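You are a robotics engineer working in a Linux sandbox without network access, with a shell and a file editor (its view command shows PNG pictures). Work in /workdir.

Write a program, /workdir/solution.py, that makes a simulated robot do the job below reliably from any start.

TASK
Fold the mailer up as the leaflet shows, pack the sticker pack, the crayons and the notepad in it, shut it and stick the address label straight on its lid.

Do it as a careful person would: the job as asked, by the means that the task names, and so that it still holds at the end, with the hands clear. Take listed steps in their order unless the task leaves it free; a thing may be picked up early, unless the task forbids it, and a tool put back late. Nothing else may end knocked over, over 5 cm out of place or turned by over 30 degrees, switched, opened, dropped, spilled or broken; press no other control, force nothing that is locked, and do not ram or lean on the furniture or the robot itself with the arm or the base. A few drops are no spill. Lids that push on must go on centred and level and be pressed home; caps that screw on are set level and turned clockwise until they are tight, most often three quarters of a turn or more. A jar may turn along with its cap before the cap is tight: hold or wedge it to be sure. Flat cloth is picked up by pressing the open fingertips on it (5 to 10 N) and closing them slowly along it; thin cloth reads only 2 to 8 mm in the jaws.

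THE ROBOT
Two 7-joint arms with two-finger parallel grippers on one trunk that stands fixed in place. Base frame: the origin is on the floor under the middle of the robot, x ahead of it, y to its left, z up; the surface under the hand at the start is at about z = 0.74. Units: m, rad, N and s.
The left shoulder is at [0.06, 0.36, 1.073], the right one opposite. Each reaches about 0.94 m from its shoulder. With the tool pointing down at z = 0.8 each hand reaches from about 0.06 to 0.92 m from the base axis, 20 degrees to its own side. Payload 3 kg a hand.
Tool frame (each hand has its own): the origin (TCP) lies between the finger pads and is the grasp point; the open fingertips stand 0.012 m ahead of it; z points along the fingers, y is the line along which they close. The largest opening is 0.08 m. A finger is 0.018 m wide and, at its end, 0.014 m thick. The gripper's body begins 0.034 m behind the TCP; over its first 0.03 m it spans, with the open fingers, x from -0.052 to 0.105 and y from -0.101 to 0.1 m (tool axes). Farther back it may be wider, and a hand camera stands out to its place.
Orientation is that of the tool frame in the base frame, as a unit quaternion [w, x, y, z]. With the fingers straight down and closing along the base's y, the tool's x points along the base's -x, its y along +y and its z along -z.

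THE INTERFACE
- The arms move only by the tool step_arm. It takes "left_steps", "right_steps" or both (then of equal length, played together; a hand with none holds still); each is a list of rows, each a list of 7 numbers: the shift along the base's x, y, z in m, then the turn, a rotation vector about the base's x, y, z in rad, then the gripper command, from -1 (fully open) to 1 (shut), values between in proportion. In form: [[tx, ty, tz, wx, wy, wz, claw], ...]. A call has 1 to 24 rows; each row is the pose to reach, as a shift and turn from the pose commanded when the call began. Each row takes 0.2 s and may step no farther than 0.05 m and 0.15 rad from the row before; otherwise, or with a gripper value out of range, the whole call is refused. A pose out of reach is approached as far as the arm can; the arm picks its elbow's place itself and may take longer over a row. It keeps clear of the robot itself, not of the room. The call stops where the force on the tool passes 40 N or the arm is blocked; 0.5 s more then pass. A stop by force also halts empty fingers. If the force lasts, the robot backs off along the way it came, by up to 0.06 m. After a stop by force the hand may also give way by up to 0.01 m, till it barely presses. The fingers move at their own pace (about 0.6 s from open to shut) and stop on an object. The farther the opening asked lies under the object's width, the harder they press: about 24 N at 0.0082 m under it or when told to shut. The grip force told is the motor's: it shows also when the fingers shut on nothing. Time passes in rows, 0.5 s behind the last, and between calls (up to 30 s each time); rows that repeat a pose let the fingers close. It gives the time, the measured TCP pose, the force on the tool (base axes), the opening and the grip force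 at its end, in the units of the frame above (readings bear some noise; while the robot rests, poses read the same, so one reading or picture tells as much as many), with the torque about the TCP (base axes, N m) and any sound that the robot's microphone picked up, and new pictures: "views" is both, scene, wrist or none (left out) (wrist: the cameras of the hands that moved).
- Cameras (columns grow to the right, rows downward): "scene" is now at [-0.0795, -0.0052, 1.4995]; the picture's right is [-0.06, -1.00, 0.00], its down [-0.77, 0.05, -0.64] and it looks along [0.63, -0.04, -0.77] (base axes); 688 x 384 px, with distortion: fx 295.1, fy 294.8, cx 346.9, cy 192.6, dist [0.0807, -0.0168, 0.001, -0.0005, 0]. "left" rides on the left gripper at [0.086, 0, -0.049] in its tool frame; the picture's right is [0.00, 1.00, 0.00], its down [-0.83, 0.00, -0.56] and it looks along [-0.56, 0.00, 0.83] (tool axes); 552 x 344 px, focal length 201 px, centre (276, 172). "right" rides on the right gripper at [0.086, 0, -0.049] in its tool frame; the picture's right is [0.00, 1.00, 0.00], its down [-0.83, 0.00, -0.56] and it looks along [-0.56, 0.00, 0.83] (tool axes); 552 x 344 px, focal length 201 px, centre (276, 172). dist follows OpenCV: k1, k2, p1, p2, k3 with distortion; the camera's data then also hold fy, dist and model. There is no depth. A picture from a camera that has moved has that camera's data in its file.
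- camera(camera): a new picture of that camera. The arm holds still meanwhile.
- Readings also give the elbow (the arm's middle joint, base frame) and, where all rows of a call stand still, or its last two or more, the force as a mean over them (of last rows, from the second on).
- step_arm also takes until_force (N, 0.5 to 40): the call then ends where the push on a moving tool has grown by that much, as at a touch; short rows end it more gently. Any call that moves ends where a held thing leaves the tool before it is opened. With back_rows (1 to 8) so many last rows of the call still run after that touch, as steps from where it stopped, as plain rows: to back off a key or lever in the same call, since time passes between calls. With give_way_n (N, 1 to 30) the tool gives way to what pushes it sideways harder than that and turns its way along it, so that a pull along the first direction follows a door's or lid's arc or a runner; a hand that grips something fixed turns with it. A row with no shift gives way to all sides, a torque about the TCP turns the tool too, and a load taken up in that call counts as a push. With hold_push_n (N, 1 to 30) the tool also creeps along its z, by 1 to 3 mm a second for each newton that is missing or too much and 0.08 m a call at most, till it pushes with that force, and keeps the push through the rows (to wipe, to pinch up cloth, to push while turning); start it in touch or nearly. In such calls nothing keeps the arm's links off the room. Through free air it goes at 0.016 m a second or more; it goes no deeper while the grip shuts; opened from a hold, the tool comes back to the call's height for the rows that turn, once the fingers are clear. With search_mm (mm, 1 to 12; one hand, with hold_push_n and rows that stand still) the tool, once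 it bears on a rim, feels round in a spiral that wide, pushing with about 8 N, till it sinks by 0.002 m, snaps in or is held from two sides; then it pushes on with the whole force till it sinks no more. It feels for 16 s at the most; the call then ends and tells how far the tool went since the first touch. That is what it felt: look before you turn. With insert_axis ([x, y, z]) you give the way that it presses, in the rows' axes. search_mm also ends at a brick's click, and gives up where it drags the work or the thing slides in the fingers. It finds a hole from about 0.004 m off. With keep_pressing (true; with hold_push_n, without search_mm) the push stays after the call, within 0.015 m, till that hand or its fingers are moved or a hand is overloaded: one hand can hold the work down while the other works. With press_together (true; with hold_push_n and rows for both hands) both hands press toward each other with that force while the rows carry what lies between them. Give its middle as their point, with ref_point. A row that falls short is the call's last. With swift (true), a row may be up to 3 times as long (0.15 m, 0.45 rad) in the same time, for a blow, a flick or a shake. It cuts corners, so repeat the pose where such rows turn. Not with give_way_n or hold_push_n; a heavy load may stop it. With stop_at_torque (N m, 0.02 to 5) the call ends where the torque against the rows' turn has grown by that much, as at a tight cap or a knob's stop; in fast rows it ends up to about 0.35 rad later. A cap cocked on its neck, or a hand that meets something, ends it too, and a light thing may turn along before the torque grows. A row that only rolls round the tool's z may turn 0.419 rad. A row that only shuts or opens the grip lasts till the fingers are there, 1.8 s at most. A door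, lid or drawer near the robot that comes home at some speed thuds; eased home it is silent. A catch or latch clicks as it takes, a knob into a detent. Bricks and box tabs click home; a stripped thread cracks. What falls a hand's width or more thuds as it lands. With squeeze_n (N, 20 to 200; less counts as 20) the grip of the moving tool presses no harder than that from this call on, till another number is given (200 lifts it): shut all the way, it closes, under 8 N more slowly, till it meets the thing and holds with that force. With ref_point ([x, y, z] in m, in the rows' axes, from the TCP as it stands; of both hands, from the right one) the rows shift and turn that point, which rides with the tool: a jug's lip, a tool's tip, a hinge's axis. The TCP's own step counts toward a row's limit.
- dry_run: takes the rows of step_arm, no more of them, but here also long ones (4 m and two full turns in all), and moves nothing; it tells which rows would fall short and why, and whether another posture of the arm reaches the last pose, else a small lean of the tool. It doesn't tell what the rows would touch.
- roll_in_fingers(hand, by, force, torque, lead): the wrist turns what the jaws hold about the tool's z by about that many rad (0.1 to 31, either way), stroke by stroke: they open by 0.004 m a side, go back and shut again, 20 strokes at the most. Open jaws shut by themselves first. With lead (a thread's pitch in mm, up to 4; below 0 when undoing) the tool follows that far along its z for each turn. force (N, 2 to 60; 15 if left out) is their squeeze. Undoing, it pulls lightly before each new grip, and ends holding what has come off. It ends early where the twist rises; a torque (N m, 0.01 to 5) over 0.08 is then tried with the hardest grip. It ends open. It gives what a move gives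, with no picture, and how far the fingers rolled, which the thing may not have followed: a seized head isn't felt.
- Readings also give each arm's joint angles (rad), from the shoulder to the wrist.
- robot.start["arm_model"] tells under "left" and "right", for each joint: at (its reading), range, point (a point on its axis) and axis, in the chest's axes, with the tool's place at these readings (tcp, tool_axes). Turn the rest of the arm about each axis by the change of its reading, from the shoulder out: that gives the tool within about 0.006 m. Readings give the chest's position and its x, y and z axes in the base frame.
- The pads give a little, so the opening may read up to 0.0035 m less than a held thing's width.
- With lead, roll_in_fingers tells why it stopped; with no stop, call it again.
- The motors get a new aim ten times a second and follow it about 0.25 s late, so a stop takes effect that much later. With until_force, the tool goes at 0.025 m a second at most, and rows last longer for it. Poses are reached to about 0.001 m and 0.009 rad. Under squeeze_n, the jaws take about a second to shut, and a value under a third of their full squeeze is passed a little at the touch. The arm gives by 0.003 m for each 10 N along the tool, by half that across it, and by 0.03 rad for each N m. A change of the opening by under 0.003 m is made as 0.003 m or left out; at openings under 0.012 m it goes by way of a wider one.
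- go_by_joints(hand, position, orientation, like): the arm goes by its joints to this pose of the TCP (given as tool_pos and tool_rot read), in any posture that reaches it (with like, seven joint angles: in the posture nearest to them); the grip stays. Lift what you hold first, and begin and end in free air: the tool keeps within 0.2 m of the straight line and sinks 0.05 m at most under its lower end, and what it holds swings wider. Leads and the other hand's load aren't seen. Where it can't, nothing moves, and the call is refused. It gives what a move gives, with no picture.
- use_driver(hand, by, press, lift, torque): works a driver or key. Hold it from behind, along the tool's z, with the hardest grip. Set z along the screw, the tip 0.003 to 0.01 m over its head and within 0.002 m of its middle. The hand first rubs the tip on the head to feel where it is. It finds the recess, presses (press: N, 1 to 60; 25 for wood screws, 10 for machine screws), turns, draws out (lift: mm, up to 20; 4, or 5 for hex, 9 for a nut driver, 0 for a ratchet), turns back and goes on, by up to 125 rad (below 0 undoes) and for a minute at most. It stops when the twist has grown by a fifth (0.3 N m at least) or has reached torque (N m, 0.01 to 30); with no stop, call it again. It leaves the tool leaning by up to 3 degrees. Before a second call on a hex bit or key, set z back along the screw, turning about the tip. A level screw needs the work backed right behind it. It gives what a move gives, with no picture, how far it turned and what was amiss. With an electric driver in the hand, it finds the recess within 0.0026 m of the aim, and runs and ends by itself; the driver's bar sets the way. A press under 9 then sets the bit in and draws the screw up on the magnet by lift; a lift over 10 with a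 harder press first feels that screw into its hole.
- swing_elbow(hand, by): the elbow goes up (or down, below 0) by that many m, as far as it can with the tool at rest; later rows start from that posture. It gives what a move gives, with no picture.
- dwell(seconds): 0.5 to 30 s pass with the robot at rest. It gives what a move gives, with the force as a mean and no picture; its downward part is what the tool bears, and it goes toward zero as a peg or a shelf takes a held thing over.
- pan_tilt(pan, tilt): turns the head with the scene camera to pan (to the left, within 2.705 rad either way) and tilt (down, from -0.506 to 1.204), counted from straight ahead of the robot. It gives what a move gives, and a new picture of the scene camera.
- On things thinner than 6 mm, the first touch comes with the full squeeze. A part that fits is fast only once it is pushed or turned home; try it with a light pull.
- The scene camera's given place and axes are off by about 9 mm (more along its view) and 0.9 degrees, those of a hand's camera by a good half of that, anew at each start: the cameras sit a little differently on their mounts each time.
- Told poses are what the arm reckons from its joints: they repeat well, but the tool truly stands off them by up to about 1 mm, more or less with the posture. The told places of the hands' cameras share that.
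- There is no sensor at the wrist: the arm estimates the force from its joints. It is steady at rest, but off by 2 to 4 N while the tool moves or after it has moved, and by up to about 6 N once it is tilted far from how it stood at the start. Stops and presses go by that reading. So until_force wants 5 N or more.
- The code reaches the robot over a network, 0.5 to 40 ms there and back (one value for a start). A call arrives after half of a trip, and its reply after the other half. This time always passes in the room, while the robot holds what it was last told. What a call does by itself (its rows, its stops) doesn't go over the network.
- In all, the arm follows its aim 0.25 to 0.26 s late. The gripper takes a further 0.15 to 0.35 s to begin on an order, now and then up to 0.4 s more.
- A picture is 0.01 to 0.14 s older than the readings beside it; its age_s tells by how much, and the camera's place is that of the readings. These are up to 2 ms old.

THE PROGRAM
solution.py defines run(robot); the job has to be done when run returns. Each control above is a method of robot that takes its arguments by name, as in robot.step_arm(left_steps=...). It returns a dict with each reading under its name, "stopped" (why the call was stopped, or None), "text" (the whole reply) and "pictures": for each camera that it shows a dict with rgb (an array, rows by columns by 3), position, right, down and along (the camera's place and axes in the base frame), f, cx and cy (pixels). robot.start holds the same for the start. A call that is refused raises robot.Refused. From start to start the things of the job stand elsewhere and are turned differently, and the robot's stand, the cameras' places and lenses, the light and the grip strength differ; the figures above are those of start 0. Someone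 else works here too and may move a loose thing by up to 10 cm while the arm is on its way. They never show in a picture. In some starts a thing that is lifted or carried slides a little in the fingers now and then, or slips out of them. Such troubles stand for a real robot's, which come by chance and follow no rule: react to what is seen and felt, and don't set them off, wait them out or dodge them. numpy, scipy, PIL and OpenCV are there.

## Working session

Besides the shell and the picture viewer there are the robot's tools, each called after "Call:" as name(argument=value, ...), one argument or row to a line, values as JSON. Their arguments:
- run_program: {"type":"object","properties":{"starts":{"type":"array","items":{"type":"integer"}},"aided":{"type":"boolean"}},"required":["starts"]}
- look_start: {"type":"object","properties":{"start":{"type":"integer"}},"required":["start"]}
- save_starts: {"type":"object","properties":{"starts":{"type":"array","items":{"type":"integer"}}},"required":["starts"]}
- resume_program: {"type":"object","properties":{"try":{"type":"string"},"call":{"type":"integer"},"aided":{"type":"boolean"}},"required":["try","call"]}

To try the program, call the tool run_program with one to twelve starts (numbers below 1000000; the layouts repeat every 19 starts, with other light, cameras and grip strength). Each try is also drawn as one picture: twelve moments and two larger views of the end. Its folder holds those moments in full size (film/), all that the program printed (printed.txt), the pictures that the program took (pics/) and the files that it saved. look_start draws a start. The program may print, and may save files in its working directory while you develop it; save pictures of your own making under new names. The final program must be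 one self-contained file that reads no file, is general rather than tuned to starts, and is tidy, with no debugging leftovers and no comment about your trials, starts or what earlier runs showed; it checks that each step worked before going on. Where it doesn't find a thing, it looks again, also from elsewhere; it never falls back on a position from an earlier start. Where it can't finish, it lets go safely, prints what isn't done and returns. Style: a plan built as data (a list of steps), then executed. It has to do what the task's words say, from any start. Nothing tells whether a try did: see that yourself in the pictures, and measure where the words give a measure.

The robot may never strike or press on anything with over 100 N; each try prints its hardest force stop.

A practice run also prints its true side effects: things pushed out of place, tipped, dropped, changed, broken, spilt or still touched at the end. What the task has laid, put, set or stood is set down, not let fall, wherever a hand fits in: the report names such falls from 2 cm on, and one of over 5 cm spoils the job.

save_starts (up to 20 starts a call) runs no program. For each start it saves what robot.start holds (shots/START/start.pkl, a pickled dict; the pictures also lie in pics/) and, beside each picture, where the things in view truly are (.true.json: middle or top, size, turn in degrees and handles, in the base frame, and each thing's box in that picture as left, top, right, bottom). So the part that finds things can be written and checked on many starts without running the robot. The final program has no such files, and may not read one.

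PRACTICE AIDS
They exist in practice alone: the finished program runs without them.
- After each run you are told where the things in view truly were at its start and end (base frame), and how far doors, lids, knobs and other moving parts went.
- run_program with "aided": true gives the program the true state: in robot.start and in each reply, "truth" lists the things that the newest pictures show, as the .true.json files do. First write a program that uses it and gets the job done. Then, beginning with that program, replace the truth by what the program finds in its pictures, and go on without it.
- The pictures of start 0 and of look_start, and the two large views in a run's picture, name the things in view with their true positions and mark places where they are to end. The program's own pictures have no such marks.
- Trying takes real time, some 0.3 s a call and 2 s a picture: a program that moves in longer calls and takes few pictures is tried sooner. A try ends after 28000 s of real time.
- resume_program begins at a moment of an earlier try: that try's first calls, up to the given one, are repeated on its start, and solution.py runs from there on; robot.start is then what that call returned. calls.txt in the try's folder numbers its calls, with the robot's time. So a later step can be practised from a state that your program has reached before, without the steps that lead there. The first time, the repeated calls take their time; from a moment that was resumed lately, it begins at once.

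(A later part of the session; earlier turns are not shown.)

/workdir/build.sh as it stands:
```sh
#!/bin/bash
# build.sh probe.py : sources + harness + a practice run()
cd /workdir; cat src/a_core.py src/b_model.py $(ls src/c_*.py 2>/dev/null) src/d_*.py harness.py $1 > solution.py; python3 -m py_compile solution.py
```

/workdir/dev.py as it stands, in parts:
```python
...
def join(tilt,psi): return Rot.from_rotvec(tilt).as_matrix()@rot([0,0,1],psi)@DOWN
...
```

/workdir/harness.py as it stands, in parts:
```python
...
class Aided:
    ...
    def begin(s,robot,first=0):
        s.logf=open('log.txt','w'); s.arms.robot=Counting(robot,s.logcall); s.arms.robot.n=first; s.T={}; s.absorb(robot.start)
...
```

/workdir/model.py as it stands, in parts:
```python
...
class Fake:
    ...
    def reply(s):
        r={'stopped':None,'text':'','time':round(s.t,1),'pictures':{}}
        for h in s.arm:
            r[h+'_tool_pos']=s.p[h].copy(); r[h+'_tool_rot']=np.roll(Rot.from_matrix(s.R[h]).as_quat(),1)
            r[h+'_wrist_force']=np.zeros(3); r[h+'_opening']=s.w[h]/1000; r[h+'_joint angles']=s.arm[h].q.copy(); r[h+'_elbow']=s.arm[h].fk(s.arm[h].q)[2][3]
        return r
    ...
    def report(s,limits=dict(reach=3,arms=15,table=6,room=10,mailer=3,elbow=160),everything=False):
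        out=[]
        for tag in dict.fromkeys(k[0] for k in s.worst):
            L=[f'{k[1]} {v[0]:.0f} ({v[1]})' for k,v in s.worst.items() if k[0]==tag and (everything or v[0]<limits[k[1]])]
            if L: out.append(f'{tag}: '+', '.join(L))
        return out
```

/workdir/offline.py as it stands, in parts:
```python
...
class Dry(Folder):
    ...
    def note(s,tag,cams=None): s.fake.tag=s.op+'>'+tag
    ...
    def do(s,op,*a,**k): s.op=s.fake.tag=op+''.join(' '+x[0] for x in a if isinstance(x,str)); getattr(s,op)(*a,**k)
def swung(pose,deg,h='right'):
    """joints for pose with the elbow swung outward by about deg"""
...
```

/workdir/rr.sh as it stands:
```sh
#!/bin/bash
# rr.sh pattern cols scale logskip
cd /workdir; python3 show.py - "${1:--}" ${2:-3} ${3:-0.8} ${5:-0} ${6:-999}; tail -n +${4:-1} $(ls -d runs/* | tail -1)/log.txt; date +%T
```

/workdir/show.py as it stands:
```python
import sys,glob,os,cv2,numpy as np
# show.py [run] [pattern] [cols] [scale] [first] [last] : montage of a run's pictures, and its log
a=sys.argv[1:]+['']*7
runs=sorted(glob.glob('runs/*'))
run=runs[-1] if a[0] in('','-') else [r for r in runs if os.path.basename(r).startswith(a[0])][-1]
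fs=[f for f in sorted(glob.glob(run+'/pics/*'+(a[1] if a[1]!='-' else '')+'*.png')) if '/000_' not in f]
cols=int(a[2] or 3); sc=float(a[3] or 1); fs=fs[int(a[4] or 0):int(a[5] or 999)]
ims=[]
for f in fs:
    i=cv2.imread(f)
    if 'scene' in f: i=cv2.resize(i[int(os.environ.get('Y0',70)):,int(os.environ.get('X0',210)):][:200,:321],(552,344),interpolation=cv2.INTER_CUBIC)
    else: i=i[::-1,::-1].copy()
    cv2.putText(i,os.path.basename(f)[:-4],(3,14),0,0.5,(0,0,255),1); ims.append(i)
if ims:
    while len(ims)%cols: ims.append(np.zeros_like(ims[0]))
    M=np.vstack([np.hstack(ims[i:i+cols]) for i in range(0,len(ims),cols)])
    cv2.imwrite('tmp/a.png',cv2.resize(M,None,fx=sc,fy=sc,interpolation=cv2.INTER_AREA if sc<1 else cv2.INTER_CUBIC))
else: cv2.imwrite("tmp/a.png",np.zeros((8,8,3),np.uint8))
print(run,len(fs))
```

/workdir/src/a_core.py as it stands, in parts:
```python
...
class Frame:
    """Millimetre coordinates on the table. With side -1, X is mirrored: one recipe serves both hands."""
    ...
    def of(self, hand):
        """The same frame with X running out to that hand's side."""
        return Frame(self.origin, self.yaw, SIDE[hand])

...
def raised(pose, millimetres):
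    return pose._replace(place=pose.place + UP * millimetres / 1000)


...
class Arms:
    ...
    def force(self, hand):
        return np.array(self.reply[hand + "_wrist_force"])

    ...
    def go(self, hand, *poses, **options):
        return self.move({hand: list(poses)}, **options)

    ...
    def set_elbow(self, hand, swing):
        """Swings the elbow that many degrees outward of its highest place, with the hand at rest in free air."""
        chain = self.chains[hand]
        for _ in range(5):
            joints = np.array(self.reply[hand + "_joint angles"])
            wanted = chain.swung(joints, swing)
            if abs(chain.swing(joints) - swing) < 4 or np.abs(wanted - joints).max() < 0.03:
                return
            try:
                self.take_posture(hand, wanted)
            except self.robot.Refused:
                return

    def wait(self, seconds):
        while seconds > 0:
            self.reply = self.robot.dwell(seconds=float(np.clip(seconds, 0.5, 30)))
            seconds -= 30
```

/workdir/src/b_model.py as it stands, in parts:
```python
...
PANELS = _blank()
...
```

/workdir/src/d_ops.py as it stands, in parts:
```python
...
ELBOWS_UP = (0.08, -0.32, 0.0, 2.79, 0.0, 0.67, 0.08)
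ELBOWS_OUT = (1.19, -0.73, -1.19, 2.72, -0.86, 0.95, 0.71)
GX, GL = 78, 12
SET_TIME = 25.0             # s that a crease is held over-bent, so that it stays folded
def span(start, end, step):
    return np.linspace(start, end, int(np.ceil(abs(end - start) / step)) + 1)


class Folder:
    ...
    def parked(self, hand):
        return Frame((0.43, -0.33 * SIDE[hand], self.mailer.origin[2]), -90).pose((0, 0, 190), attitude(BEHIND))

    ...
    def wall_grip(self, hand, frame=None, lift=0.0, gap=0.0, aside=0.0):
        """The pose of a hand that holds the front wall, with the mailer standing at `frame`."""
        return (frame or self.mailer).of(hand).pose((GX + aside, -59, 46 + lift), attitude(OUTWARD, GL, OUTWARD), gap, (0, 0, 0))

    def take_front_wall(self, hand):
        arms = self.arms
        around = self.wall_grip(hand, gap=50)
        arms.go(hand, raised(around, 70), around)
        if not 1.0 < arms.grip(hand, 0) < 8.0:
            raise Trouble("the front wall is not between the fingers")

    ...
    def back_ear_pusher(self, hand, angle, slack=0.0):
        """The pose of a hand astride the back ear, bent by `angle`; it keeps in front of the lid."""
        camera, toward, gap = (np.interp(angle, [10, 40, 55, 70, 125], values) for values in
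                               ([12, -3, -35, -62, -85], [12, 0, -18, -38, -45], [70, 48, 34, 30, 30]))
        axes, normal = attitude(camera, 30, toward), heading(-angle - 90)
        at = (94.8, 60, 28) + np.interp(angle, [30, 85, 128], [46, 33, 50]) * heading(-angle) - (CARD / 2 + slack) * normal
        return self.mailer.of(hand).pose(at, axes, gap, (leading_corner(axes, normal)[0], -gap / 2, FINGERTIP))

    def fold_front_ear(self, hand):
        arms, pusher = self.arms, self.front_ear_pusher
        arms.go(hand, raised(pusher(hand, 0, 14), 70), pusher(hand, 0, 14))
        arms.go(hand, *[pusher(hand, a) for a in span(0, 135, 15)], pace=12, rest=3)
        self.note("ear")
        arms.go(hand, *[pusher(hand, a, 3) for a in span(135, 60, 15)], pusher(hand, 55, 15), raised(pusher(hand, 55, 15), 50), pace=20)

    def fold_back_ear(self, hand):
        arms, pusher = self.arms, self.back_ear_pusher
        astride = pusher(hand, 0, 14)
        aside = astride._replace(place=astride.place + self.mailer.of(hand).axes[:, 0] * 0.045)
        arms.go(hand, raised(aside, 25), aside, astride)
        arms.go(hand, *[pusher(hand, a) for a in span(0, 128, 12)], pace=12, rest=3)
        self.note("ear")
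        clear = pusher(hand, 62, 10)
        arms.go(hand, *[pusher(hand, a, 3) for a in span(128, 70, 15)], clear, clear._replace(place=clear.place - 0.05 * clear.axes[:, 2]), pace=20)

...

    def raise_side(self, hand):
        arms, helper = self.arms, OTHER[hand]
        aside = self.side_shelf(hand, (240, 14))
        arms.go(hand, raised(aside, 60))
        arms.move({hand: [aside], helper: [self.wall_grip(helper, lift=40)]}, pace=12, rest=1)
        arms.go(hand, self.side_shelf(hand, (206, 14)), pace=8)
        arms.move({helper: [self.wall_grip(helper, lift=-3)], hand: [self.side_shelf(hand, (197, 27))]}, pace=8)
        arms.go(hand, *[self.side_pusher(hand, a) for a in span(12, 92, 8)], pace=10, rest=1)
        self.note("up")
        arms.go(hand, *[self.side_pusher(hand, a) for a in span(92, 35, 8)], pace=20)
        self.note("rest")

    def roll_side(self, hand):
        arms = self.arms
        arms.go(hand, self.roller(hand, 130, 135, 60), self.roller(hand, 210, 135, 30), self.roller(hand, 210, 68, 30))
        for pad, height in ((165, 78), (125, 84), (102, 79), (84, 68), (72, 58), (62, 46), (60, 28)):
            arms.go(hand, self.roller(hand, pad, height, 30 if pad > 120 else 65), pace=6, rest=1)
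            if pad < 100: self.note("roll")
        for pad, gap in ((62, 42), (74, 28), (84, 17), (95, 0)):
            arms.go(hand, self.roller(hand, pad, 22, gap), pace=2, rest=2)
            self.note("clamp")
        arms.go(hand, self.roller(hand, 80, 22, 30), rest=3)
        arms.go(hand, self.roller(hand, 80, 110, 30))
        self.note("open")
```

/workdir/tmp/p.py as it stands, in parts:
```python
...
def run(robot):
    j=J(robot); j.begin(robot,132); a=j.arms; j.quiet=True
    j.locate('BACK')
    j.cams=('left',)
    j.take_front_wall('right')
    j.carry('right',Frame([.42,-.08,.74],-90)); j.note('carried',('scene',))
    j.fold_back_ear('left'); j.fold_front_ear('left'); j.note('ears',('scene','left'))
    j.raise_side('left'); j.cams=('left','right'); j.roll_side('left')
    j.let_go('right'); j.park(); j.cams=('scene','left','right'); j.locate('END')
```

```bash
cd /workdir; head -30 runs/035_start0/log.txt | cut -c1-170; cat > tmp/e.py <<'E'
exec(open('offline.py').read())
d=Dry(0); d.mailer=Frame([.42,-.08,.74],-90); d.bends={'front wall':90,'back wall':90}
d.do('park'); d.do('set_elbows',ELBOWS_UP)
ch=d.arms.chains['right']
for name,p in (('park',d.parked('right')),('hover',raised(d.wall_grip('right'),70)),('hold',d.wall_grip('right'))):
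    for sw in (-20,0,15,30,45):
        q,e=swung(p,sw); print(name,sw,np.round(q,2),np.round(e,2))
E
python3 tmp/e.py
```

```text
      99 go_by_joints 187.6 [ 0.1 -0.3  0.   2.8 -0.   0.7  0.1] -0 y0.36
      100 go_by_joints 190.2 [ 0.1 -0.3  0.   2.8 -0.   0.7  0.1] -0 y0.36
  #103 EARS:  | l -330,430,190 F -2,1,2 o0 e36 | r 330,430,190 F 1,0,-1 o0 e36 emax 0.36
      104 step_arm 191.9 [ 0.1 -0.3  0.   2.8 -0.   0.7  0.1] -0 y0.36
      105 step_arm 193.0 [ 0.1 -0.3  0.   2.8 -0.   0.7  0.1] -0 y0.36
      106 step_arm 194.1 [ 0.1 -0.3  0.   2.8 -0.   0.7  0.1] -0 y0.36
      107 step_arm 195.3 [ 0.1 -0.3  0.   2.8 -0.   0.7  0.1] -0 y0.36
      108 go_by_joints 196.2 [ 0.1 -0.3  0.   2.8 -0.   0.7  0.1] -0 y0.36
      109 go_by_joints 196.9 [ 0.1 -0.3  0.   2.8 -0.   0.7  0.1] -0 y0.36
      110 go_by_joints 197.7 [ 0.1 -0.3  0.   2.8 -0.   0.7  0.1] -0 y0.36
      111 go_by_joints 198.4 [ 0.1 -0.3  0.   2.8 -0.   0.7  0.1] -0 y0.36
      112 go_by_joints 199.1 [ 0.1 -0.3  0.   2.8 -0.   0.7  0.1] -0 y0.36
      113 step_arm 200.2 [ 0.1 -0.3  0.   2.8 -0.   0.7  0.1] -0 y0.36
      114 step_arm 202.1 [ 0.1 -0.3  0.   2.8 -0.   0.7  0.1] -0 y0.36
  #117 pinched: [mailer [1 0 2] yaw 0 tilt 0] FW=90 BW=76 | l -411,23,190 F -1,0,2 o0 e36 | r 75,-59,34 F -0,0,-0 o3 e22 emax 0.36
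      118 step_arm 203.9 [ 0.1 -0.3  0.   2.8 -0.   0.7  0.1] -0 y0.36
  #121 carried: [mailer [1 0 2] yaw 0 tilt 0] FW=90 BW=76 | l -410,10,190 F -1,1,2 o0 e36 | r 76,-59,34 F -0,-1,9 o3 e22 emax 0.36
      122 step_arm 205.2 [ 0.3 -0.2  0.2  2.9  0.1  0.5  0. ] -2 y0.34
      123 step_arm 206.4 [ 0.5 -0.   0.3  2.8  0.   0.4  0.1] -0 y0.30
      124 step_arm 207.5 [ 0.6  0.3  0.2  2.7 -0.3  0.2  0.3] 3 y0.26
      125 step_arm 211.8 [ 0.6  0.4  0.2  2.4 -0.3  0.4  0.3] 5 y0.23
  #128 ear: [mailer [1 0 2] yaw 0 tilt 0] FW=90 BW=76 LFE=132 | l -75,-17,36 F -2,0,-1 o0 e23 | r 76,-59,34 F 1,-1,8 o3 e22 emax 0.34
      129 step_arm 213.6 [ 0.5  0.4  0.2  2.5 -0.3  0.3  0.2] 4 y0.26
      130 step_arm 214.7 [ 0.4  0.2  0.3  2.6 -0.1  0.4  0.1] 3 y0.29
      131 step_arm 215.8 [ 0.1  0.2  0.5  2.6  0.2  0.3 -0.6] 6 y0.31
      132 step_arm 216.9 [-0.3  0.3  0.8  2.5  0.5  0.2 -1.3] 14 y0.35
      133 step_arm 218.0 [-0.6  0.6  1.1  2.4  0.5  0.2 -1.7] 27 y0.42
      134 step_arm 219.1 [-0.4  0.8  0.9  2.4  0.4  0.1 -1.7] 33 y0.41
      135 step_arm 221.8 [-0.3  0.7  0.9  2.5  0.6 -0.1 -1.4] 32 y0.37
      136 step_arm 223.1 [ 0.3  0.5  0.4  2.4  0.7  0.1 -0.9] 11 y0.27
park -20 [-0.7  -0.45  0.85  2.77  0.5   0.75 -0.28] [ 0.03 -0.26  1.38]
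park 0 [ 0.08 -0.32  0.    2.79  0.    0.67  0.08] [ 0.04 -0.36  1.4 ]
park 15 [ 0.71 -0.39 -0.69  2.77 -0.38  0.71  0.36] [ 0.05 -0.44  1.39]
park 30 [ 1.06 -0.58 -1.06  2.75 -0.7   0.84  0.59] [ 0.06 -0.52  1.36]
park 45 [ 1.24 -0.81 -1.23  2.71 -0.94  1.01  0.76] [ 0.06 -0.58  1.31]
hover -20 [-0.75 -0.34  1.47  2.8   1.19  0.54 -1.92] [ 0.04 -0.23  1.37]
hover 0 [ 0.76 -0.07 -0.13  2.87  0.66  0.26 -1.56] [ 0.11 -0.33  1.39]
hover 15 [ 1.8  -0.26 -1.41  2.9  -0.29  0.21 -0.9 ] [ 0.15 -0.41  1.38]
hover 30 [ 1.88 -0.51 -1.64  2.83 -0.97  0.38 -0.42] [ 0.19 -0.49  1.35]
hover 45 [ 1.86 -0.78 -1.67  2.8  -1.25  0.6  -0.25] [ 0.2  -0.55  1.29]
hold -20 [ 1.71  0.42 -0.93  2.7   1.54  0.47 -2.22] [ 0.1  -0.18  1.34]
hold 0 [ 0.7   0.24  0.03  2.72  1.3   0.15 -2.13] [ 0.18 -0.26  1.36]
hold 15 [-0.17  0.3   0.72  2.85  0.37 -0.05 -1.42] [ 0.22 -0.33  1.36]
hold 30 [-0.18  0.3   0.72  2.85  0.32 -0.05 -1.39] [ 0.22 -0.33  1.36]
hold 45 [-0.18  0.3   0.72  2.85  0.32 -0.05 -1.39] [ 0.22 -0.33  1.36]
```

```bash
cd /workdir; cat > tmp/t.py <<'E'
exec(open('offline.py').read())
import itertools
for X,gl,gx in ((.42,12,78),(.42,20,80),(.42,26,80),(.47,12,78),(.47,22,80),(.52,22,80)):
  GL,GX=gl,gx
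  for y,work,hold in ((-.08,'left','right'),(0.01,'right','left')):
    d=Dry(0); d.mailer=Frame([X,y,.74],-90); d.bends={'front wall':90,'back wall':85}
    d.do('park'); d.do('set_elbows',ELBOWS_UP)
    d.fake.worst={}
    try: d.do('take_front_wall',hold)
    except Trouble: pass
    r=d.fake.reply(); q=r[hold+'_joint angles']
    d.hide=tuple(n for n in PANELS if n.startswith(work) and 'wing' not in n)
    d.do('fold_back_ear',work); d.do('fold_front_ear',work); d.do('raise_side',work); d.do('roll_side',work)
    print(X,gl,gx,work,np.round(q,1),np.round(r[hold+'_elbow'],2)); print('   '+'\n   '.join(d.fake.report(dict(reach=3,arms=30,table=6,room=-100,mailer=3,elbow=160))))
E
time python3 tmp/t.py
```

```text
0.42 12 78 left [ 0.8  0.2 -0.1  2.7  1.3  0.2 -2.1] [ 0.17 -0.25  1.36]
   fold_back_ear l: arms -29 (cap/bar)
   fold_back_ear l>ear: arms -30 (cap/bar)
   fold_front_ear l: arms -18 (bar/cap)
   fold_front_ear l>ear: arms -18 (bar/cap)
   raise_side l: arms -21 (bar/bar), table 5 (l slab)
   raise_side l>up: arms -21 (bar/bar)
   roll_side l: arms 5 (bar/bar)
   roll_side l>roll: arms -29 (bar/cap)
   roll_side l>clamp: arms -28 (bar/cap)
0.42 12 78 right [ 0.7  0.3  0.2  2.6  1.1  0.1 -1.8] [0.18 0.24 1.35]
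   fold_back_ear r: arms 11 (box/slab)
   fold_back_ear r>ear: arms 13 (box/slab)
   fold_front_ear r: arms -37 (bar/bar)
   fold_front_ear r>ear: arms -36 (bar/bar)
   raise_side r: arms 14 (bar/cap), table 5 (r slab)
   raise_side r>up: arms 14 (bar/cap)
   roll_side r: arms 6 (bar/bar)
   roll_side r>roll: arms -28 (bar/bar)
   roll_side r>clamp: arms -27 (bar/bar)
0.42 20 80 left [ 0.9  0.2 -0.3  2.7  1.6  0.3 -2.5] [ 0.17 -0.25  1.36]
   fold_back_ear l: arms -2 (cap/cap)
   fold_back_ear l>ear: arms -0 (cap/cap)
   fold_front_ear l: arms 27 (bar/cap)
   fold_front_ear l>ear: arms 26 (bar/cap)
   raise_side l: arms 6 (bar/bar), table 5 (l slab)
   raise_side l>up: arms 6 (bar/bar)
   roll_side l>roll: arms 13 (bar/cap)
   roll_side l>clamp: arms 14 (bar/cap)
0.42 20 80 right [ 0.8  0.3 -0.   2.6  1.6  0.2 -2.3] [0.17 0.23 1.35]
   fold_back_ear r: arms 5 (bar/cap)
   fold_back_ear r>ear: arms 4 (bar/cap)
   fold_front_ear r: arms 1 (cap/bar)
   fold_front_ear r>ear: arms 0 (cap/bar)
   raise_side r: arms 1 (bar/bar), table 5 (r slab)
   raise_side r>up: arms 1 (bar/bar)
   roll_side r: arms 24 (cap/bar)
   roll_side r>roll: arms -14 (cap/bar)
   roll_side r>clamp: arms -13 (cap/bar)
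0.42 26 80 left [ 1.   0.2 -0.3  2.7  1.7  0.4 -2.6] [ 0.17 -0.25  1.36]
   fold_back_ear l: arms 24 (cap/cap)
   fold_back_ear l>ear: arms 26 (cap/cap)
   raise_side l: table 5 (l slab)
0.42 26 80 right [ 0.9  0.3 -0.1  2.6  1.8  0.4 -2.5] [0.17 0.23 1.35]
   fold_back_ear r: arms 29 (bar/cap)
   fold_back_ear r>ear: arms 29 (cap/cap)
   raise_side r: arms 23 (bar/bar), table 5 (r slab)
   raise_side r>up: arms 23 (bar/bar)
   roll_side r>roll: arms 14 (cap/bar)
   roll_side r>clamp: arms 15 (cap/bar)
0.47 12 78 left [ 0.5  0.3  0.1  2.6  1.   0.2 -2. ] [ 0.2  -0.27  1.35]
   fold_back_ear l: arms -7 (cap/bar)
   fold_back_ear l>ear: arms -9 (cap/bar)
   fold_front_ear l: arms -14 (bar/bar)
   fold_front_ear l>ear: arms -14 (bar/bar)
   raise_side l: arms -5 (bar/bar), table 5 (l slab)
   raise_side l>up: arms -5 (bar/bar)
   roll_side l: arms 14 (bar/bar)
   roll_side l>roll: arms -16 (bar/bar)
   roll_side l>clamp: arms -15 (bar/bar)
0.47 12 78 right [ 0.5  0.3  0.2  2.6  0.8  0.1 -1.6] [0.21 0.26 1.34]
   fold_back_ear r: arms 11 (box/slab)
   fold_back_ear r>ear: arms 13 (box/slab)
   fold_front_ear r: arms -15 (bar/bar)
   fold_front_ear r>ear: arms -14 (bar/bar)
   raise_side r: table 5 (r slab)
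   roll_side r>roll: arms -2 (bar/bar)
   roll_side r>clamp: arms -0 (bar/bar)
0.47 22 80 left [ 0.7  0.3 -0.1  2.6  1.5  0.4 -2.4] [ 0.2  -0.26  1.35]
   fold_back_ear l: arms 7 (cap/bar)
   fold_back_ear l>ear: arms 9 (cap/bar)
   raise_side l: arms 19 (slab/bar), table 5 (l slab)
   raise_side l>up: arms 19 (slab/bar)
   roll_side l>clamp: arms 23 (slab/bar)
0.47 22 80 right [ 0.6  0.3  0.1  2.5  1.4  0.3 -2.3] [0.2  0.25 1.34]
   fold_back_ear r: arms 16 (bar/cap)
   fold_back_ear r>ear: arms 16 (bar/cap)
   fold_front_ear r: arms 16 (cap/bar)
   fold_front_ear r>ear: arms 16 (cap/bar)
   raise_side r: arms 13 (bar/bar), table 5 (r slab)
   raise_side r>up: arms 13 (bar/bar)
   roll_side r>roll: arms 13 (cap/bar)
   roll_side r>clamp: arms 14 (cap/bar)
0.52 22 80 left [ 0.5  0.3  0.   2.5  1.2  0.4 -2.3] [ 0.22 -0.28  1.34]
   fold_back_ear l: arms 5 (cap/bar)
   fold_back_ear l>ear: arms 7 (cap/bar)
   fold_front_ear l: arms 28 (bar/cap)
   fold_front_ear l>ear: arms 28 (bar/cap)
   raise_side l: arms 21 (bar/bar), table 5 (l slab)
   raise_side l>up: arms 21 (bar/bar)
   roll_side l>roll: arms 27 (bar/cap)
   roll_side l>clamp: arms 27 (slab/bar)
0.52 22 80 right [ 0.5  0.4  0.2  2.4  1.2  0.3 -2.1] [0.23 0.26 1.33]
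   fold_back_ear r: arms 17 (bar/cap)
   fold_back_ear r>ear: arms 19 (bar/cap)
   fold_front_ear r: arms 13 (cap/bar)
   fold_front_ear r>ear: arms 13 (cap/bar)
   raise_side r: arms 19 (bar/bar), table 5 (r slab)
   raise_side r>up: arms 19 (bar/bar)
   roll_side r>roll: arms 16 (bar/bar)
   roll_side r>clamp: arms 17 (bar/bar)
real	0m18.284s
user	0m17.919s
sys	0m0.088s
```

```bash
cd /workdir; sed -i 's/^GX, GL = 78, 12/GX, GL = 80, 27/' src/d_ops.py; sed -i "s/j.cams=('left',)$/j.cams=('left',); j.joints=('right',)/; s/j.take_front_wall('right')/j.take_front_wall('right'); j.joints=()/" tmp/p.py; ./build.sh tmp/p.py; cat tmp/p.py
```

```text
class J(Aided,Folder): pass
def run(robot):
    j=J(robot); j.begin(robot,132); a=j.arms; j.quiet=True
    j.locate('BACK')
    j.cams=('left',); j.joints=('right',)
    j.take_front_wall('right'); j.joints=()
    j.carry('right',Frame([.42,-.08,.74],-90)); j.note('carried',('scene',))
    j.fold_back_ear('left'); j.fold_front_ear('left'); j.note('ears',('scene','left'))
    j.raise_side('left'); j.cams=('left','right'); j.roll_side('left')
    j.let_go('right'); j.park(); j.cams=('scene','left','right'); j.locate('END')
```

Call:
resume_program(
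  try="039_start0",
  call=132,
  aided=true,
)

```text
start 0: the program crashed; ended at 327 s after 71 calls; force stops 0; side effects: mailer front is still touched; picture: runs/041_start0/film.png
truly, at the start (base frame, m): mailer middle [0.471, -0.109, 0.741], turned -103.0 degrees; sticker pack middle [0.639, 0.254, 0.752], turned -17.0 degrees; mailer inside top [0.475, -0.11, 0.743], turned -103.0 degrees; crayons middle [0.662, 0.329, 0.753], turned -15.0 degrees; notepad middle [0.616, 0.176, 0.752], turned -18.0 degrees; address label middle [0.531, -0.439, 0.815], turned -89.0 degrees; order tray middle [0.64, 0.255, 0.745], turned -17.0 degrees; mailer left inner wall middle [0.516, 0.078, 0.741], turned to 0.0 degrees (shut 90.0, open 0.0); mailer right wall top middle [0.434, -0.264, 0.741], turned to 0.0 degrees (shut 90.0, open 0.0); mailer right outer wall middle [0.441, -0.233, 0.741], turned to -0.0 degrees (shut 90.0, open 0.0); mailer right back ear middle [0.527, -0.247, 0.741], turned to 0.0 degrees (shut 90.0, open 0.0); mailer right inner wall middle [0.426, -0.295, 0.741], turned to 0.0 degrees (shut 90.0, open 0.0); mailer left wall top middle [0.508, 0.047, 0.741], turned to 0.0 degrees (shut 90.0, open 0.0); mailer right front ear middle [0.358, -0.206, 0.741], turned to -0.0 degrees (shut 90.0, open 0.0); mailer right lid wing middle [0.616, -0.255, 0.741], turned to 0.0 degrees (shut 90.0, open 0.0); label feeder middle [0.572, -0.438, 0.777], turned -89.0 degrees
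truly, at the end (base frame, m): mailer middle [0.42, -0.081, 0.742], turned -90.0 degrees; sticker pack middle [0.64, 0.252, 0.752], turned -17.0 degrees; mailer inside top [0.424, -0.081, 0.743], turned -90.0 degrees; crayons middle [0.662, 0.328, 0.753], turned -15.0 degrees; address label middle [0.531, -0.439, 0.815], turned -89.0 degrees; mailer left inner wall middle [0.419, 0.036, 0.81], turned to 64.2 degrees (shut 90.0, open 0.0); mailer right front ear middle [0.36, -0.202, 0.769], turned to -0.8 degrees (shut 90.0, open 0.0); mailer left wall top middle [0.419, 0.057, 0.789], turned to 26.9 degrees (shut 90.0, open 0.0); mailer left front ear middle [0.386, 0.016, 0.77], turned to 86.3 degrees (shut 90.0, open 0.0); mailer left outer wall middle [0.419, 0.037, 0.764], turned to 48.5 degrees (shut 90.0, open 0.0); mailer front wall middle [0.36, -0.081, 0.77], turned to 89.7 degrees (shut 90.0, open 0.0); mailer left back ear middle [0.462, 0.022, 0.775], turned to 72.9 degrees (shut 90.0, open 0.0); mailer right outer wall middle [0.42, -0.208, 0.742], turned to 0.4 degrees (shut 90.0, open 0.0); mailer left lid wing middle [0.503, 0.027, 0.855], turned to 0.0 degrees (shut 90.0, open 0.0); mailer right wall top middle [0.42, -0.241, 0.742], turned to -0.2 degrees (shut 90.0, open 0.0); mailer right back ear middle [0.487, -0.202, 0.768], turned to -0.9 degrees (shut 90.0, open 0.0)
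truly, parts that move: mailer left inner wall turns from 90 (shut) to 0 (open) degrees: 0 at the start, 0 to 110 on the way, 64.2 at the end; mailer right wall top turns from 90 (shut) to 0 (open) degrees: 0 at the start, -0.2 to 0 on the way, -0.2 at the end; mailer right outer wall turns from 90 (shut) to 0 (open) degrees: -0 at the start, -0 to 0.8 on the way, 0.4 at the end; mailer right back ear turns from 90 (shut) to 0 (open) degrees: 0 at the start, -1 to 0 on the way, -0.9 at the end; mailer right inner wall turns from 90 (shut) to 0 (open) degrees: 0 at the start, 0 to 0.2 on the way, 0.2 at the end; mailer left wall top turns from 90 (shut) to 0 (open) degrees: 0 at the start, 0 to 56.3 on the way, 26.9 at the end; mailer right front ear turns from 90 (shut) to 0 (open) degrees: -0 at the start, -0.9 to -0 on the way, -0.8 at the end; mailer right lid wing turns from 90 (shut) to 0 (open) degrees: 0 at the start, 0 to 1.2 on the way, 1.2 at the end
Traceback (most recent call last):
  File "solution.py", line 581, in run
    j.raise_side('left'); j.cams=('left','right'); j.roll_side('left')
                                                   ~~~~~~~~~~~^^^^^^^^
  File "solution.py", line 524, in roll_side
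    arms.go(hand, self.roller(hand, 80, 110, 30))
    ~~~~~~~^^^^^^^^^^^^^^^^^^^^^^^^^^^^^^^^^^^^^^
  File "solution.py", line 217, in go
    return self.move({hand: list(poses)}, **options)
           ~~~~~~~~~^^^^^^^^^^^^^^^^^^^^^^^^^^^^^^^^
  File "solution.py", line 197, in move
    raise Trouble("a move was stopped: " + self.reply["stopped"])
<run_path>.Trouble: a move was stopped: stopped in row 3 (left hand): the held thing left the tool; the commanded pose is now the measured one
```

```bash
cd /workdir; ./rr.sh - 6 0.46
```

```text
runs/041_start0 26
  #135 BACK: bw~84 bw~85 L=10 | l -330,430,190 F 2,0,-2 o0 e36 | r 330,430,190 F 1,0,0 o0 e37 emax 0.00
      136 step_arm 249.0 [ 0.3 -0.3 -0.2  2.9  0.1  0.6 -0.3] 3 y-0.38
      137 step_arm 250.1 [ 0.5 -0.3 -0.3  3.   0.3  0.4 -0.7] 5 y-0.39
      138 step_arm 251.2 [ 0.9 -0.3 -0.5  3.   0.5  0.3 -1.1] 8 y-0.41
      139 step_arm 252.4 [ 1.5 -0.3 -0.9  3.   1.   0.1 -1.8] 15 y-0.42
      140 step_arm 253.8 [ 2.4 -0.9 -1.9  2.9  0.9 -0.5 -2.2] 52 y-0.49
      141 step_arm 255.8 [ 2.4 -0.9 -1.9  2.9  0.9 -0.5 -2.2] 51 y-0.49
  #143 carried: [mailer [2 1 1] yaw 0 tilt 0] FW=90 BW=81 L=9 | l -410,10,190 F -0,-2,-0 o0 e36 | r 75,-58,35 F 3,-2,13 o3 e45 emax 0.36
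  #154 ear: [mailer [2 1 1] yaw 0 tilt 0] LBE=122 FW=90 BW=82 L=9 | l -51,8,30 F -3,-1,-0 o32 e16 | r 75,-58,35 F 0,0,10 o3 e45 emax 0.36
  #159 ear: [mailer [2 1 1] yaw 0 tilt 0] LFE=132 LBE=63 FW=90 BW=80 | l -78,-16,36 F -4,2,-1 o0 e17 | r 74,-59,34 F -0,0,9 o3 e45 emax 0.22
  #162 ears: [mailer [2 1 1] yaw 0 tilt 0] FW=90 LFE=69 LBE=63 BW=80 | l -150,-34,84 F 0,-1,-1 o0 e24 | r 74,-59,34 F -0,-0,10 o3 e45 emax 0.24
  #170 up: [mailer [3 2 2] yaw -1 tilt 0] LIW=6 LWT=34 FW=89 LOW=90 LFE=90 L=9 BW=70 | l -55,-6,90 F -4,-1,-0 o54 e21 | r 75,-59,34 F 1,1,5 o3 e45 emax 0.31
  #172 rest: bw~70 bw~70 [mailer [2 0 2] yaw 0 tilt 0] LWT=20 LFE=86 LOW=42 FW=90 LBE=66 | l -126,-27,83 F -1,0,-2 o76 e25 | r 75,-59,33 F 6,-4,20 o3 e45 emax 0.25
  #180 roll: [mailer [4 0 2] yaw 0 tilt 0] LWT=56 LOW=90 LFE=90 LIW=11 FW=90 BW=70 L=8 LBE=100 | l -117,-11,63 F -5,1,0 o64 e21 | r 76,-59,33 F 3,-3,-1 o3 e45 emax 0.28
  #183 roll: [mailer [6 1 1] yaw -1 tilt 0] LWT=50 LOW=91 LIW=41 LFE=106 LBE=100 FW=90 BW=70 | l -106,-11,58 F -5,-0,11 o64 e20 | r 78,-59,33 F 7,-4,-0 o3 e45 emax 0.20
  #186 roll: [mailer [3 1 1] yaw 0 tilt 0] LWT=30 LOW=90 LIW=89 LFE=90 LBE=93 FW=90 BW=70 | l -93,-11,44 F 1,0,6 o65 e18 | r 75,-59,33 F 3,-1,1 o3 e45 emax 0.18
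  #189 roll: [mailer [3 1 1] yaw 0 tilt 0] LOW=90 LWT=24 LIW=101 LFE=90 LBE=91 FW=89 BW=70 | l -88,-10,33 F 4,-3,23 o67 e18 | r 75,-59,33 F 0,-1,-1 o3 e45 emax 0.18
  #192 clamp: [mailer [1 1 1] yaw 0 tilt 0] LIW=105 LOW=89 LWT=23 LFE=90 LBE=89 FW=89 BW=71 | l -78,-10,32 F 4,-3,27 o45 e18 | r 73,-59,33 F -3,-1,2 o3 e45 emax 0.18
  #195 clamp: [mailer [0 0 1] yaw 0 tilt 0] LIW=108 LOW=89 LWT=22 LFE=90 LBE=89 FW=89 BW=72 | l -79,-11,31 F 13,0,23 o42 e17 | r 72,-59,33 F -8,2,-1 o3 e45 emax 0.17
  #198 clamp: [mailer [-3  0  1] yaw 0 tilt 0] LIW=108 LOW=89 LWT=23 LFE=90 LBE=89 FW=89 BW=72 | l -83,-11,31 F 21,1,18 o40 e18 | r 70,-59,33 F -13,1,4 o3 e45 emax 0.18
  #201 clamp: [mailer [-5 -1  1] yaw 1 tilt 0] LIW=109 LOW=89 LWT=24 LFE=90 LBE=89 FW=89 BW=73 | l -85,-12,31 F 21,-4,19 o39 e18 | r 69,-59,33 F -19,3,-0 o3 e45 emax 0.18
203 t=327 l -96,-13,83 F -1,-0,0 o31 e22 | r 74,-59,33 F -0,-1,1 o3 e45 stopped in row 3 (left hand): the held thing left the tool; the comman 
13:16:55
```

```bash
cd /workdir; python3 show.py - right 3 0.75 1 7; cp tmp/a.png tmp/b.png; python3 show.py - left 4 0.55 1 13
```

```text
runs/041_start0 6
runs/041_start0 12
```

View /workdir/tmp/b.png

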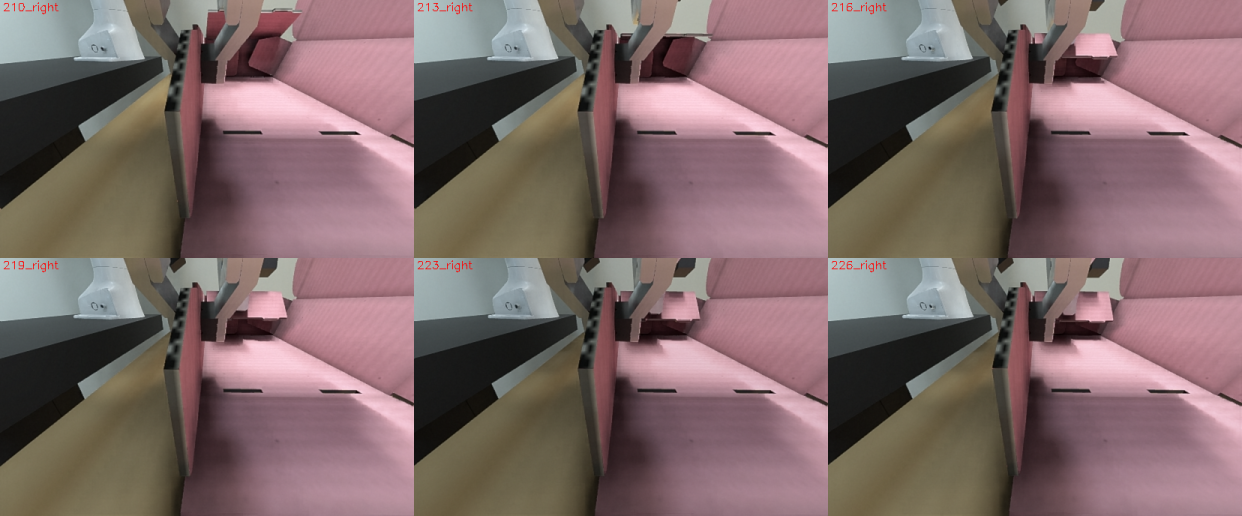

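View /workdir/tmp/a.png

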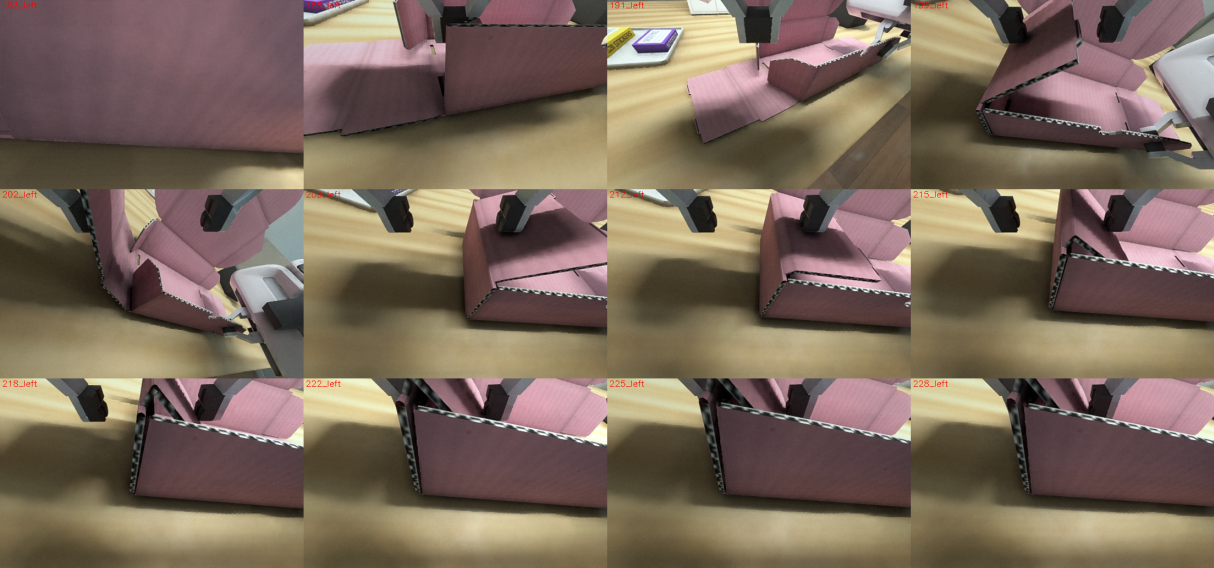

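```bash
cd /workdir; python3 - <<'E'
s=open('src/d_ops.py').read()
s=s.replace('''[10, 40, 55, 70, 125], values) for values in
                               ([12, -3, -35, -62, -85], [12, 0, -18, -38, -45], [70, 48, 34, 30, 30]))''','''[10, 40, 55, 70, 125, 150], values) for values in
                               ([12, -3, -35, -62, -85, -88], [12, 0, -18, -38, -45, -55], [70, 48, 34, 30, 30, 4]))''')
open('src/d_ops.py','w').write(s)
E
cat > tmp/t.py <<'E'
exec(open('offline.py').read())
d=Dry(0); d.mailer=Frame([.42,-.08,.74],-90); d.bends={'front wall':90,'back wall':82,'lid':9}
d.do('park'); d.do('set_elbows',ELBOWS_UP)
try: d.do('take_front_wall','right')
except Trouble: pass
d.hide=tuple(n for n in PANELS if n.startswith('left') and 'wing' not in n)
for a in span(0,170,10):
    d.fake.tag=f'{a:.0f}'; d.arms.go('left',d.back_ear_pusher('left',a))
print('\n'.join(d.fake.report(everything=True)[-7:]))
E
python3 tmp/t.py
cat > tmp/p.py <<'E'
class J(Aided,Folder): pass
def run(robot):
    j=J(robot); j.begin(robot,142); a=j.arms; j.quiet=True
    j.mailer=Frame([.42,-.08,.74],-90); a.aim['right']=j.wall_grip('right',lift=-3)
    j.cams=('right',); h='left'; P=j.back_ear_pusher
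    astride = P(h, 0, 14)
    aside = astride._replace(place=astride.place + j.mailer.of(h).axes[:, 0] * 0.045)
    a.go(h, raised(aside, 25), aside, astride)
    a.go(h, *[P(h, x) for x in span(0, 128, 12)], pace=12, rest=1)
    for x in (140,148,156,164,172):
        a.go(h,P(h,x),pace=5,rest=1); j.note(f'ear {x}')
        if np.linalg.norm(a.force(h))>9: break
    a.wait(10); j.note('held')
    a.go(h, *[P(h, y, 3) for y in span(x, 70, 15)], P(h,62,10), pace=20); j.note('rest')
E
./build.sh tmp/p.py; sed -n 141,144p runs/041_start0/calls.txt
```

```text
110: reach 6 (l j5), arms 49 (slab/box), table 30 (l cam), room 99 (l slab/tray), mailer 19 (l cap/m tuck flap), elbow 467 ()
120: reach 6 (l j5), arms 38 (cap/cap), table 29 (l slab), room 108 (l slab/tray), mailer 22 (l cap/m tuck flap), elbow 477 ()
130: reach 6 (l j5), arms 27 (cap/cap), table 28 (l slab), room 114 (l slab/tray), mailer 20 (l cam/m front wall), elbow 489 ()
140: reach 7 (l j5), arms 19 (cap/cap), table 27 (l cam), room 112 (l slab/tray), mailer 14 (l cam/m front wall), elbow 501 ()
150: reach 9 (l j5), arms 13 (cap/cap), table 25 (l cam), room 110 (l slab/tray), mailer 8 (l cam/m front wall), elbow 512 ()
160: reach 11 (l j5), arms 8 (cap/cap), table 25 (l cam), room 108 (l slab/tray), mailer 0 (l cam/m front wall), elbow 513 ()
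170: reach 13 (l j5), arms 5 (cap/cap), table 25 (l cam), room 105 (l slab/tray), mailer -1 (l cam/m front wall), elbow 512 ()
141 255.8 s step_arm
142 257.7 s step_arm
143 257.7 s camera
144 259.3 s step_arm
```

Call:
resume_program(
  try="041_start0",
  call=142,
  aided=true,
)

```text
start 0: the program crashed; ended at 289 s after 23 calls; force stops 0; side effects: mailer front is still touched; mailer left back ear is still touched; picture: runs/042_start0/film.png
truly, at the start (base frame, m): mailer middle [0.471, -0.109, 0.741], turned -103.0 degrees; sticker pack middle [0.639, 0.254, 0.752], turned -17.0 degrees; mailer inside top [0.475, -0.11, 0.743], turned -103.0 degrees; crayons middle [0.662, 0.329, 0.753], turned -15.0 degrees; notepad middle [0.616, 0.176, 0.752], turned -18.0 degrees; address label middle [0.531, -0.439, 0.815], turned -89.0 degrees; order tray middle [0.64, 0.255, 0.745], turned -17.0 degrees; mailer left inner wall middle [0.516, 0.078, 0.741], turned to 0.0 degrees (shut 90.0, open 0.0); mailer right wall top middle [0.434, -0.264, 0.741], turned to 0.0 degrees (shut 90.0, open 0.0); mailer right outer wall middle [0.441, -0.233, 0.741], turned to -0.0 degrees (shut 90.0, open 0.0); mailer right back ear middle [0.527, -0.247, 0.741], turned to 0.0 degrees (shut 90.0, open 0.0); mailer right inner wall middle [0.426, -0.295, 0.741], turned to 0.0 degrees (shut 90.0, open 0.0); mailer left wall top middle [0.508, 0.047, 0.741], turned to 0.0 degrees (shut 90.0, open 0.0); mailer right front ear middle [0.358, -0.206, 0.741], turned to -0.0 degrees (shut 90.0, open 0.0); mailer right lid wing middle [0.616, -0.255, 0.741], turned to 0.0 degrees (shut 90.0, open 0.0); label feeder middle [0.572, -0.438, 0.777], turned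 -89.0 degrees
truly, at the end (base frame, m): mailer middle [0.421, -0.082, 0.741], turned -90.0 degrees; sticker pack middle [0.64, 0.252, 0.752], turned -17.0 degrees; mailer inside top [0.425, -0.082, 0.743], turned -90.0 degrees; crayons middle [0.662, 0.328, 0.753], turned -15.0 degrees; notepad middle [0.613, 0.167, 0.752], turned -19.0 degrees; address label middle [0.531, -0.439, 0.815], turned -89.0 degrees; mailer left back ear middle [0.476, -0.01, 0.772], turned to 151.8 degrees (shut 90.0, open 0.0); mailer right front ear middle [0.361, -0.203, 0.769], turned to -0.9 degrees (shut 90.0, open 0.0); mailer back wall middle [0.488, -0.082, 0.77], turned to 73.9 degrees (shut 90.0, open 0.0); mailer front wall middle [0.362, -0.081, 0.77], turned to 89.6 degrees (shut 90.0, open 0.0); mailer left outer wall middle [0.422, 0.046, 0.742], turned to 0.0 degrees (shut 90.0, open 0.0); mailer right outer wall middle [0.421, -0.209, 0.742], turned to 0.2 degrees (shut 90.0, open 0.0); mailer lid middle [0.503, -0.082, 0.854], turned to 9.1 degrees (shut 90.0, open 0.0); mailer right wall top middle [0.42, -0.242, 0.742], turned to -0.2 degrees (shut 90.0, open 0.0); mailer left front ear middle [0.362, 0.04, 0.769], turned to -1.0 degrees (shut 90.0, open 0.0); mailer left lid wing middle [0.504, 0.026, 0.855], turned to 0.0 degrees (shut 90.0, open 0.0)
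truly, parts that move: mailer left inner wall turns from 90 (shut) to 0 (open) degrees: 0 at the start, 0 to 0 on the way, -0 at the end; mailer right wall top turns from 90 (shut) to 0 (open) degrees: 0 at the start, -0.2 to 0 on the way, -0.2 at the end; mailer right outer wall turns from 90 (shut) to 0 (open) degrees: -0 at the start, -0 to 0.2 on the way, 0.2 at the end; mailer right back ear turns from 90 (shut) to 0 (open) degrees: 0 at the start, -1 to 0 on the way, -0.9 at the end; mailer right inner wall turns from 90 (shut) to 0 (open) degrees: 0 at the start, 0 to 0.2 on the way, 0.2 at the end; mailer left wall top turns from 90 (shut) to 0 (open) degrees: 0 at the start, 0 to 0.3 on the way, 0.3 at the end; mailer right front ear turns from 90 (shut) to 0 (open) degrees: -0 at the start, -0.9 to -0 on the way, -0.9 at the end; mailer right lid wing turns from 90 (shut) to 0 (open) degrees: 0 at the start, 0 to 1.2 on the way, 1.2 at the end
Traceback (most recent call last):
  File "solution.py", line 586, in run
    a.go(h, *[P(h, y, 3) for y in span(x, 70, 15)], P(h,62,10), pace=20); j.note('rest')
    ~~~~^^^^^^^^^^^^^^^^^^^^^^^^^^^^^^^^^^^^^^^^^^^^^^^^^^^^^^^^^^^^^^^^
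  File "solution.py", line 217, in go
    return self.move({hand: list(poses)}, **options)
           ~~~~~~~~~^^^^^^^^^^^^^^^^^^^^^^^^^^^^^^^^
  File "solution.py", line 201, in move
    raise Trouble(f"the {hand} hand fell short of its aim")
<run_path>.Trouble: the left hand fell short of its aim
```

```bash
cd /workdir; ./rr.sh - 4 0.5
```

```text
runs/042_start0 6
  #154 ear 140: [mailer [2 1 1] yaw 0 tilt 0] LBE=134 BW=78 FW=90 | l -50,18,27 F -1,2,0 o15 e14 | r 75,-58,35 F -0,0,13 o3 e45 emax 0.36
  #156 ear 148: [mailer [2 1 1] yaw 0 tilt 0] LBE=141 BW=78 FW=90 | l -50,23,25 F -2,1,2 o6 e13 | r 74,-59,35 F -2,1,8 o3 e45 emax 0.13
  #158 ear 156: [mailer [2 1 1] yaw 0 tilt 0] LBE=147 BW=75 FW=90 L=9 | l -48,30,25 F -1,1,0 o6 e12 | r 74,-59,35 F -3,1,7 o3 e45 emax 0.12
159 t=277 l -46,33,25 F -1,1,2 o6 e12 | r 74,-59,35 F -0,-1,9 o3 e45  left hand out of reach, approached as far as the arm can: row 2 (row 2: the arm would meet the other arm; short by 0.004 m and 0.0 rad)
  #160 ear 164: [mailer [2 1 1] yaw 0 tilt 0] LBE=151 BW=74 FW=90 L=9 | l -46,33,25 F -1,1,2 o6 e12 | r 74,-59,35 F -0,-1,9 o3 e45 emax 0.12
161 t=278 l -46,34,25 F -2,0,2 o6 e12 | r 74,-59,34 F -3,1,6 o3 e45  left hand out of reach, approached as far as the arm can: row 2 (row 2: the arm would meet the other arm; short by 0.006 m and 0.0 rad)
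  #162 ear 172: [mailer [2 1 1] yaw 0 tilt 0] LBE=152 BW=74 FW=90 L=9 | l -46,34,25 F -2,0,2 o6 e12 | r 74,-59,34 F -3,1,6 o3 e45 emax 0.12
  #164 held: [mailer [2 1 1] yaw 0 tilt 0] LBE=152 BW=74 FW=90 L=9 | l -46,34,25 F -2,0,2 o6 e12 | r 74,-58,34 F -1,-0,10 o3 e45 emax 0.12
165 t=289 l -46,34,25 F -2,0,2 o6 e12 | r 74,-58,34 F -0,0,12 o3 e45  left hand out of reach, approached as far as the arm can: row 1 (row 1: the arm would meet the other arm; short by 0.003 m and 0.0 rad)
13:23:33
```

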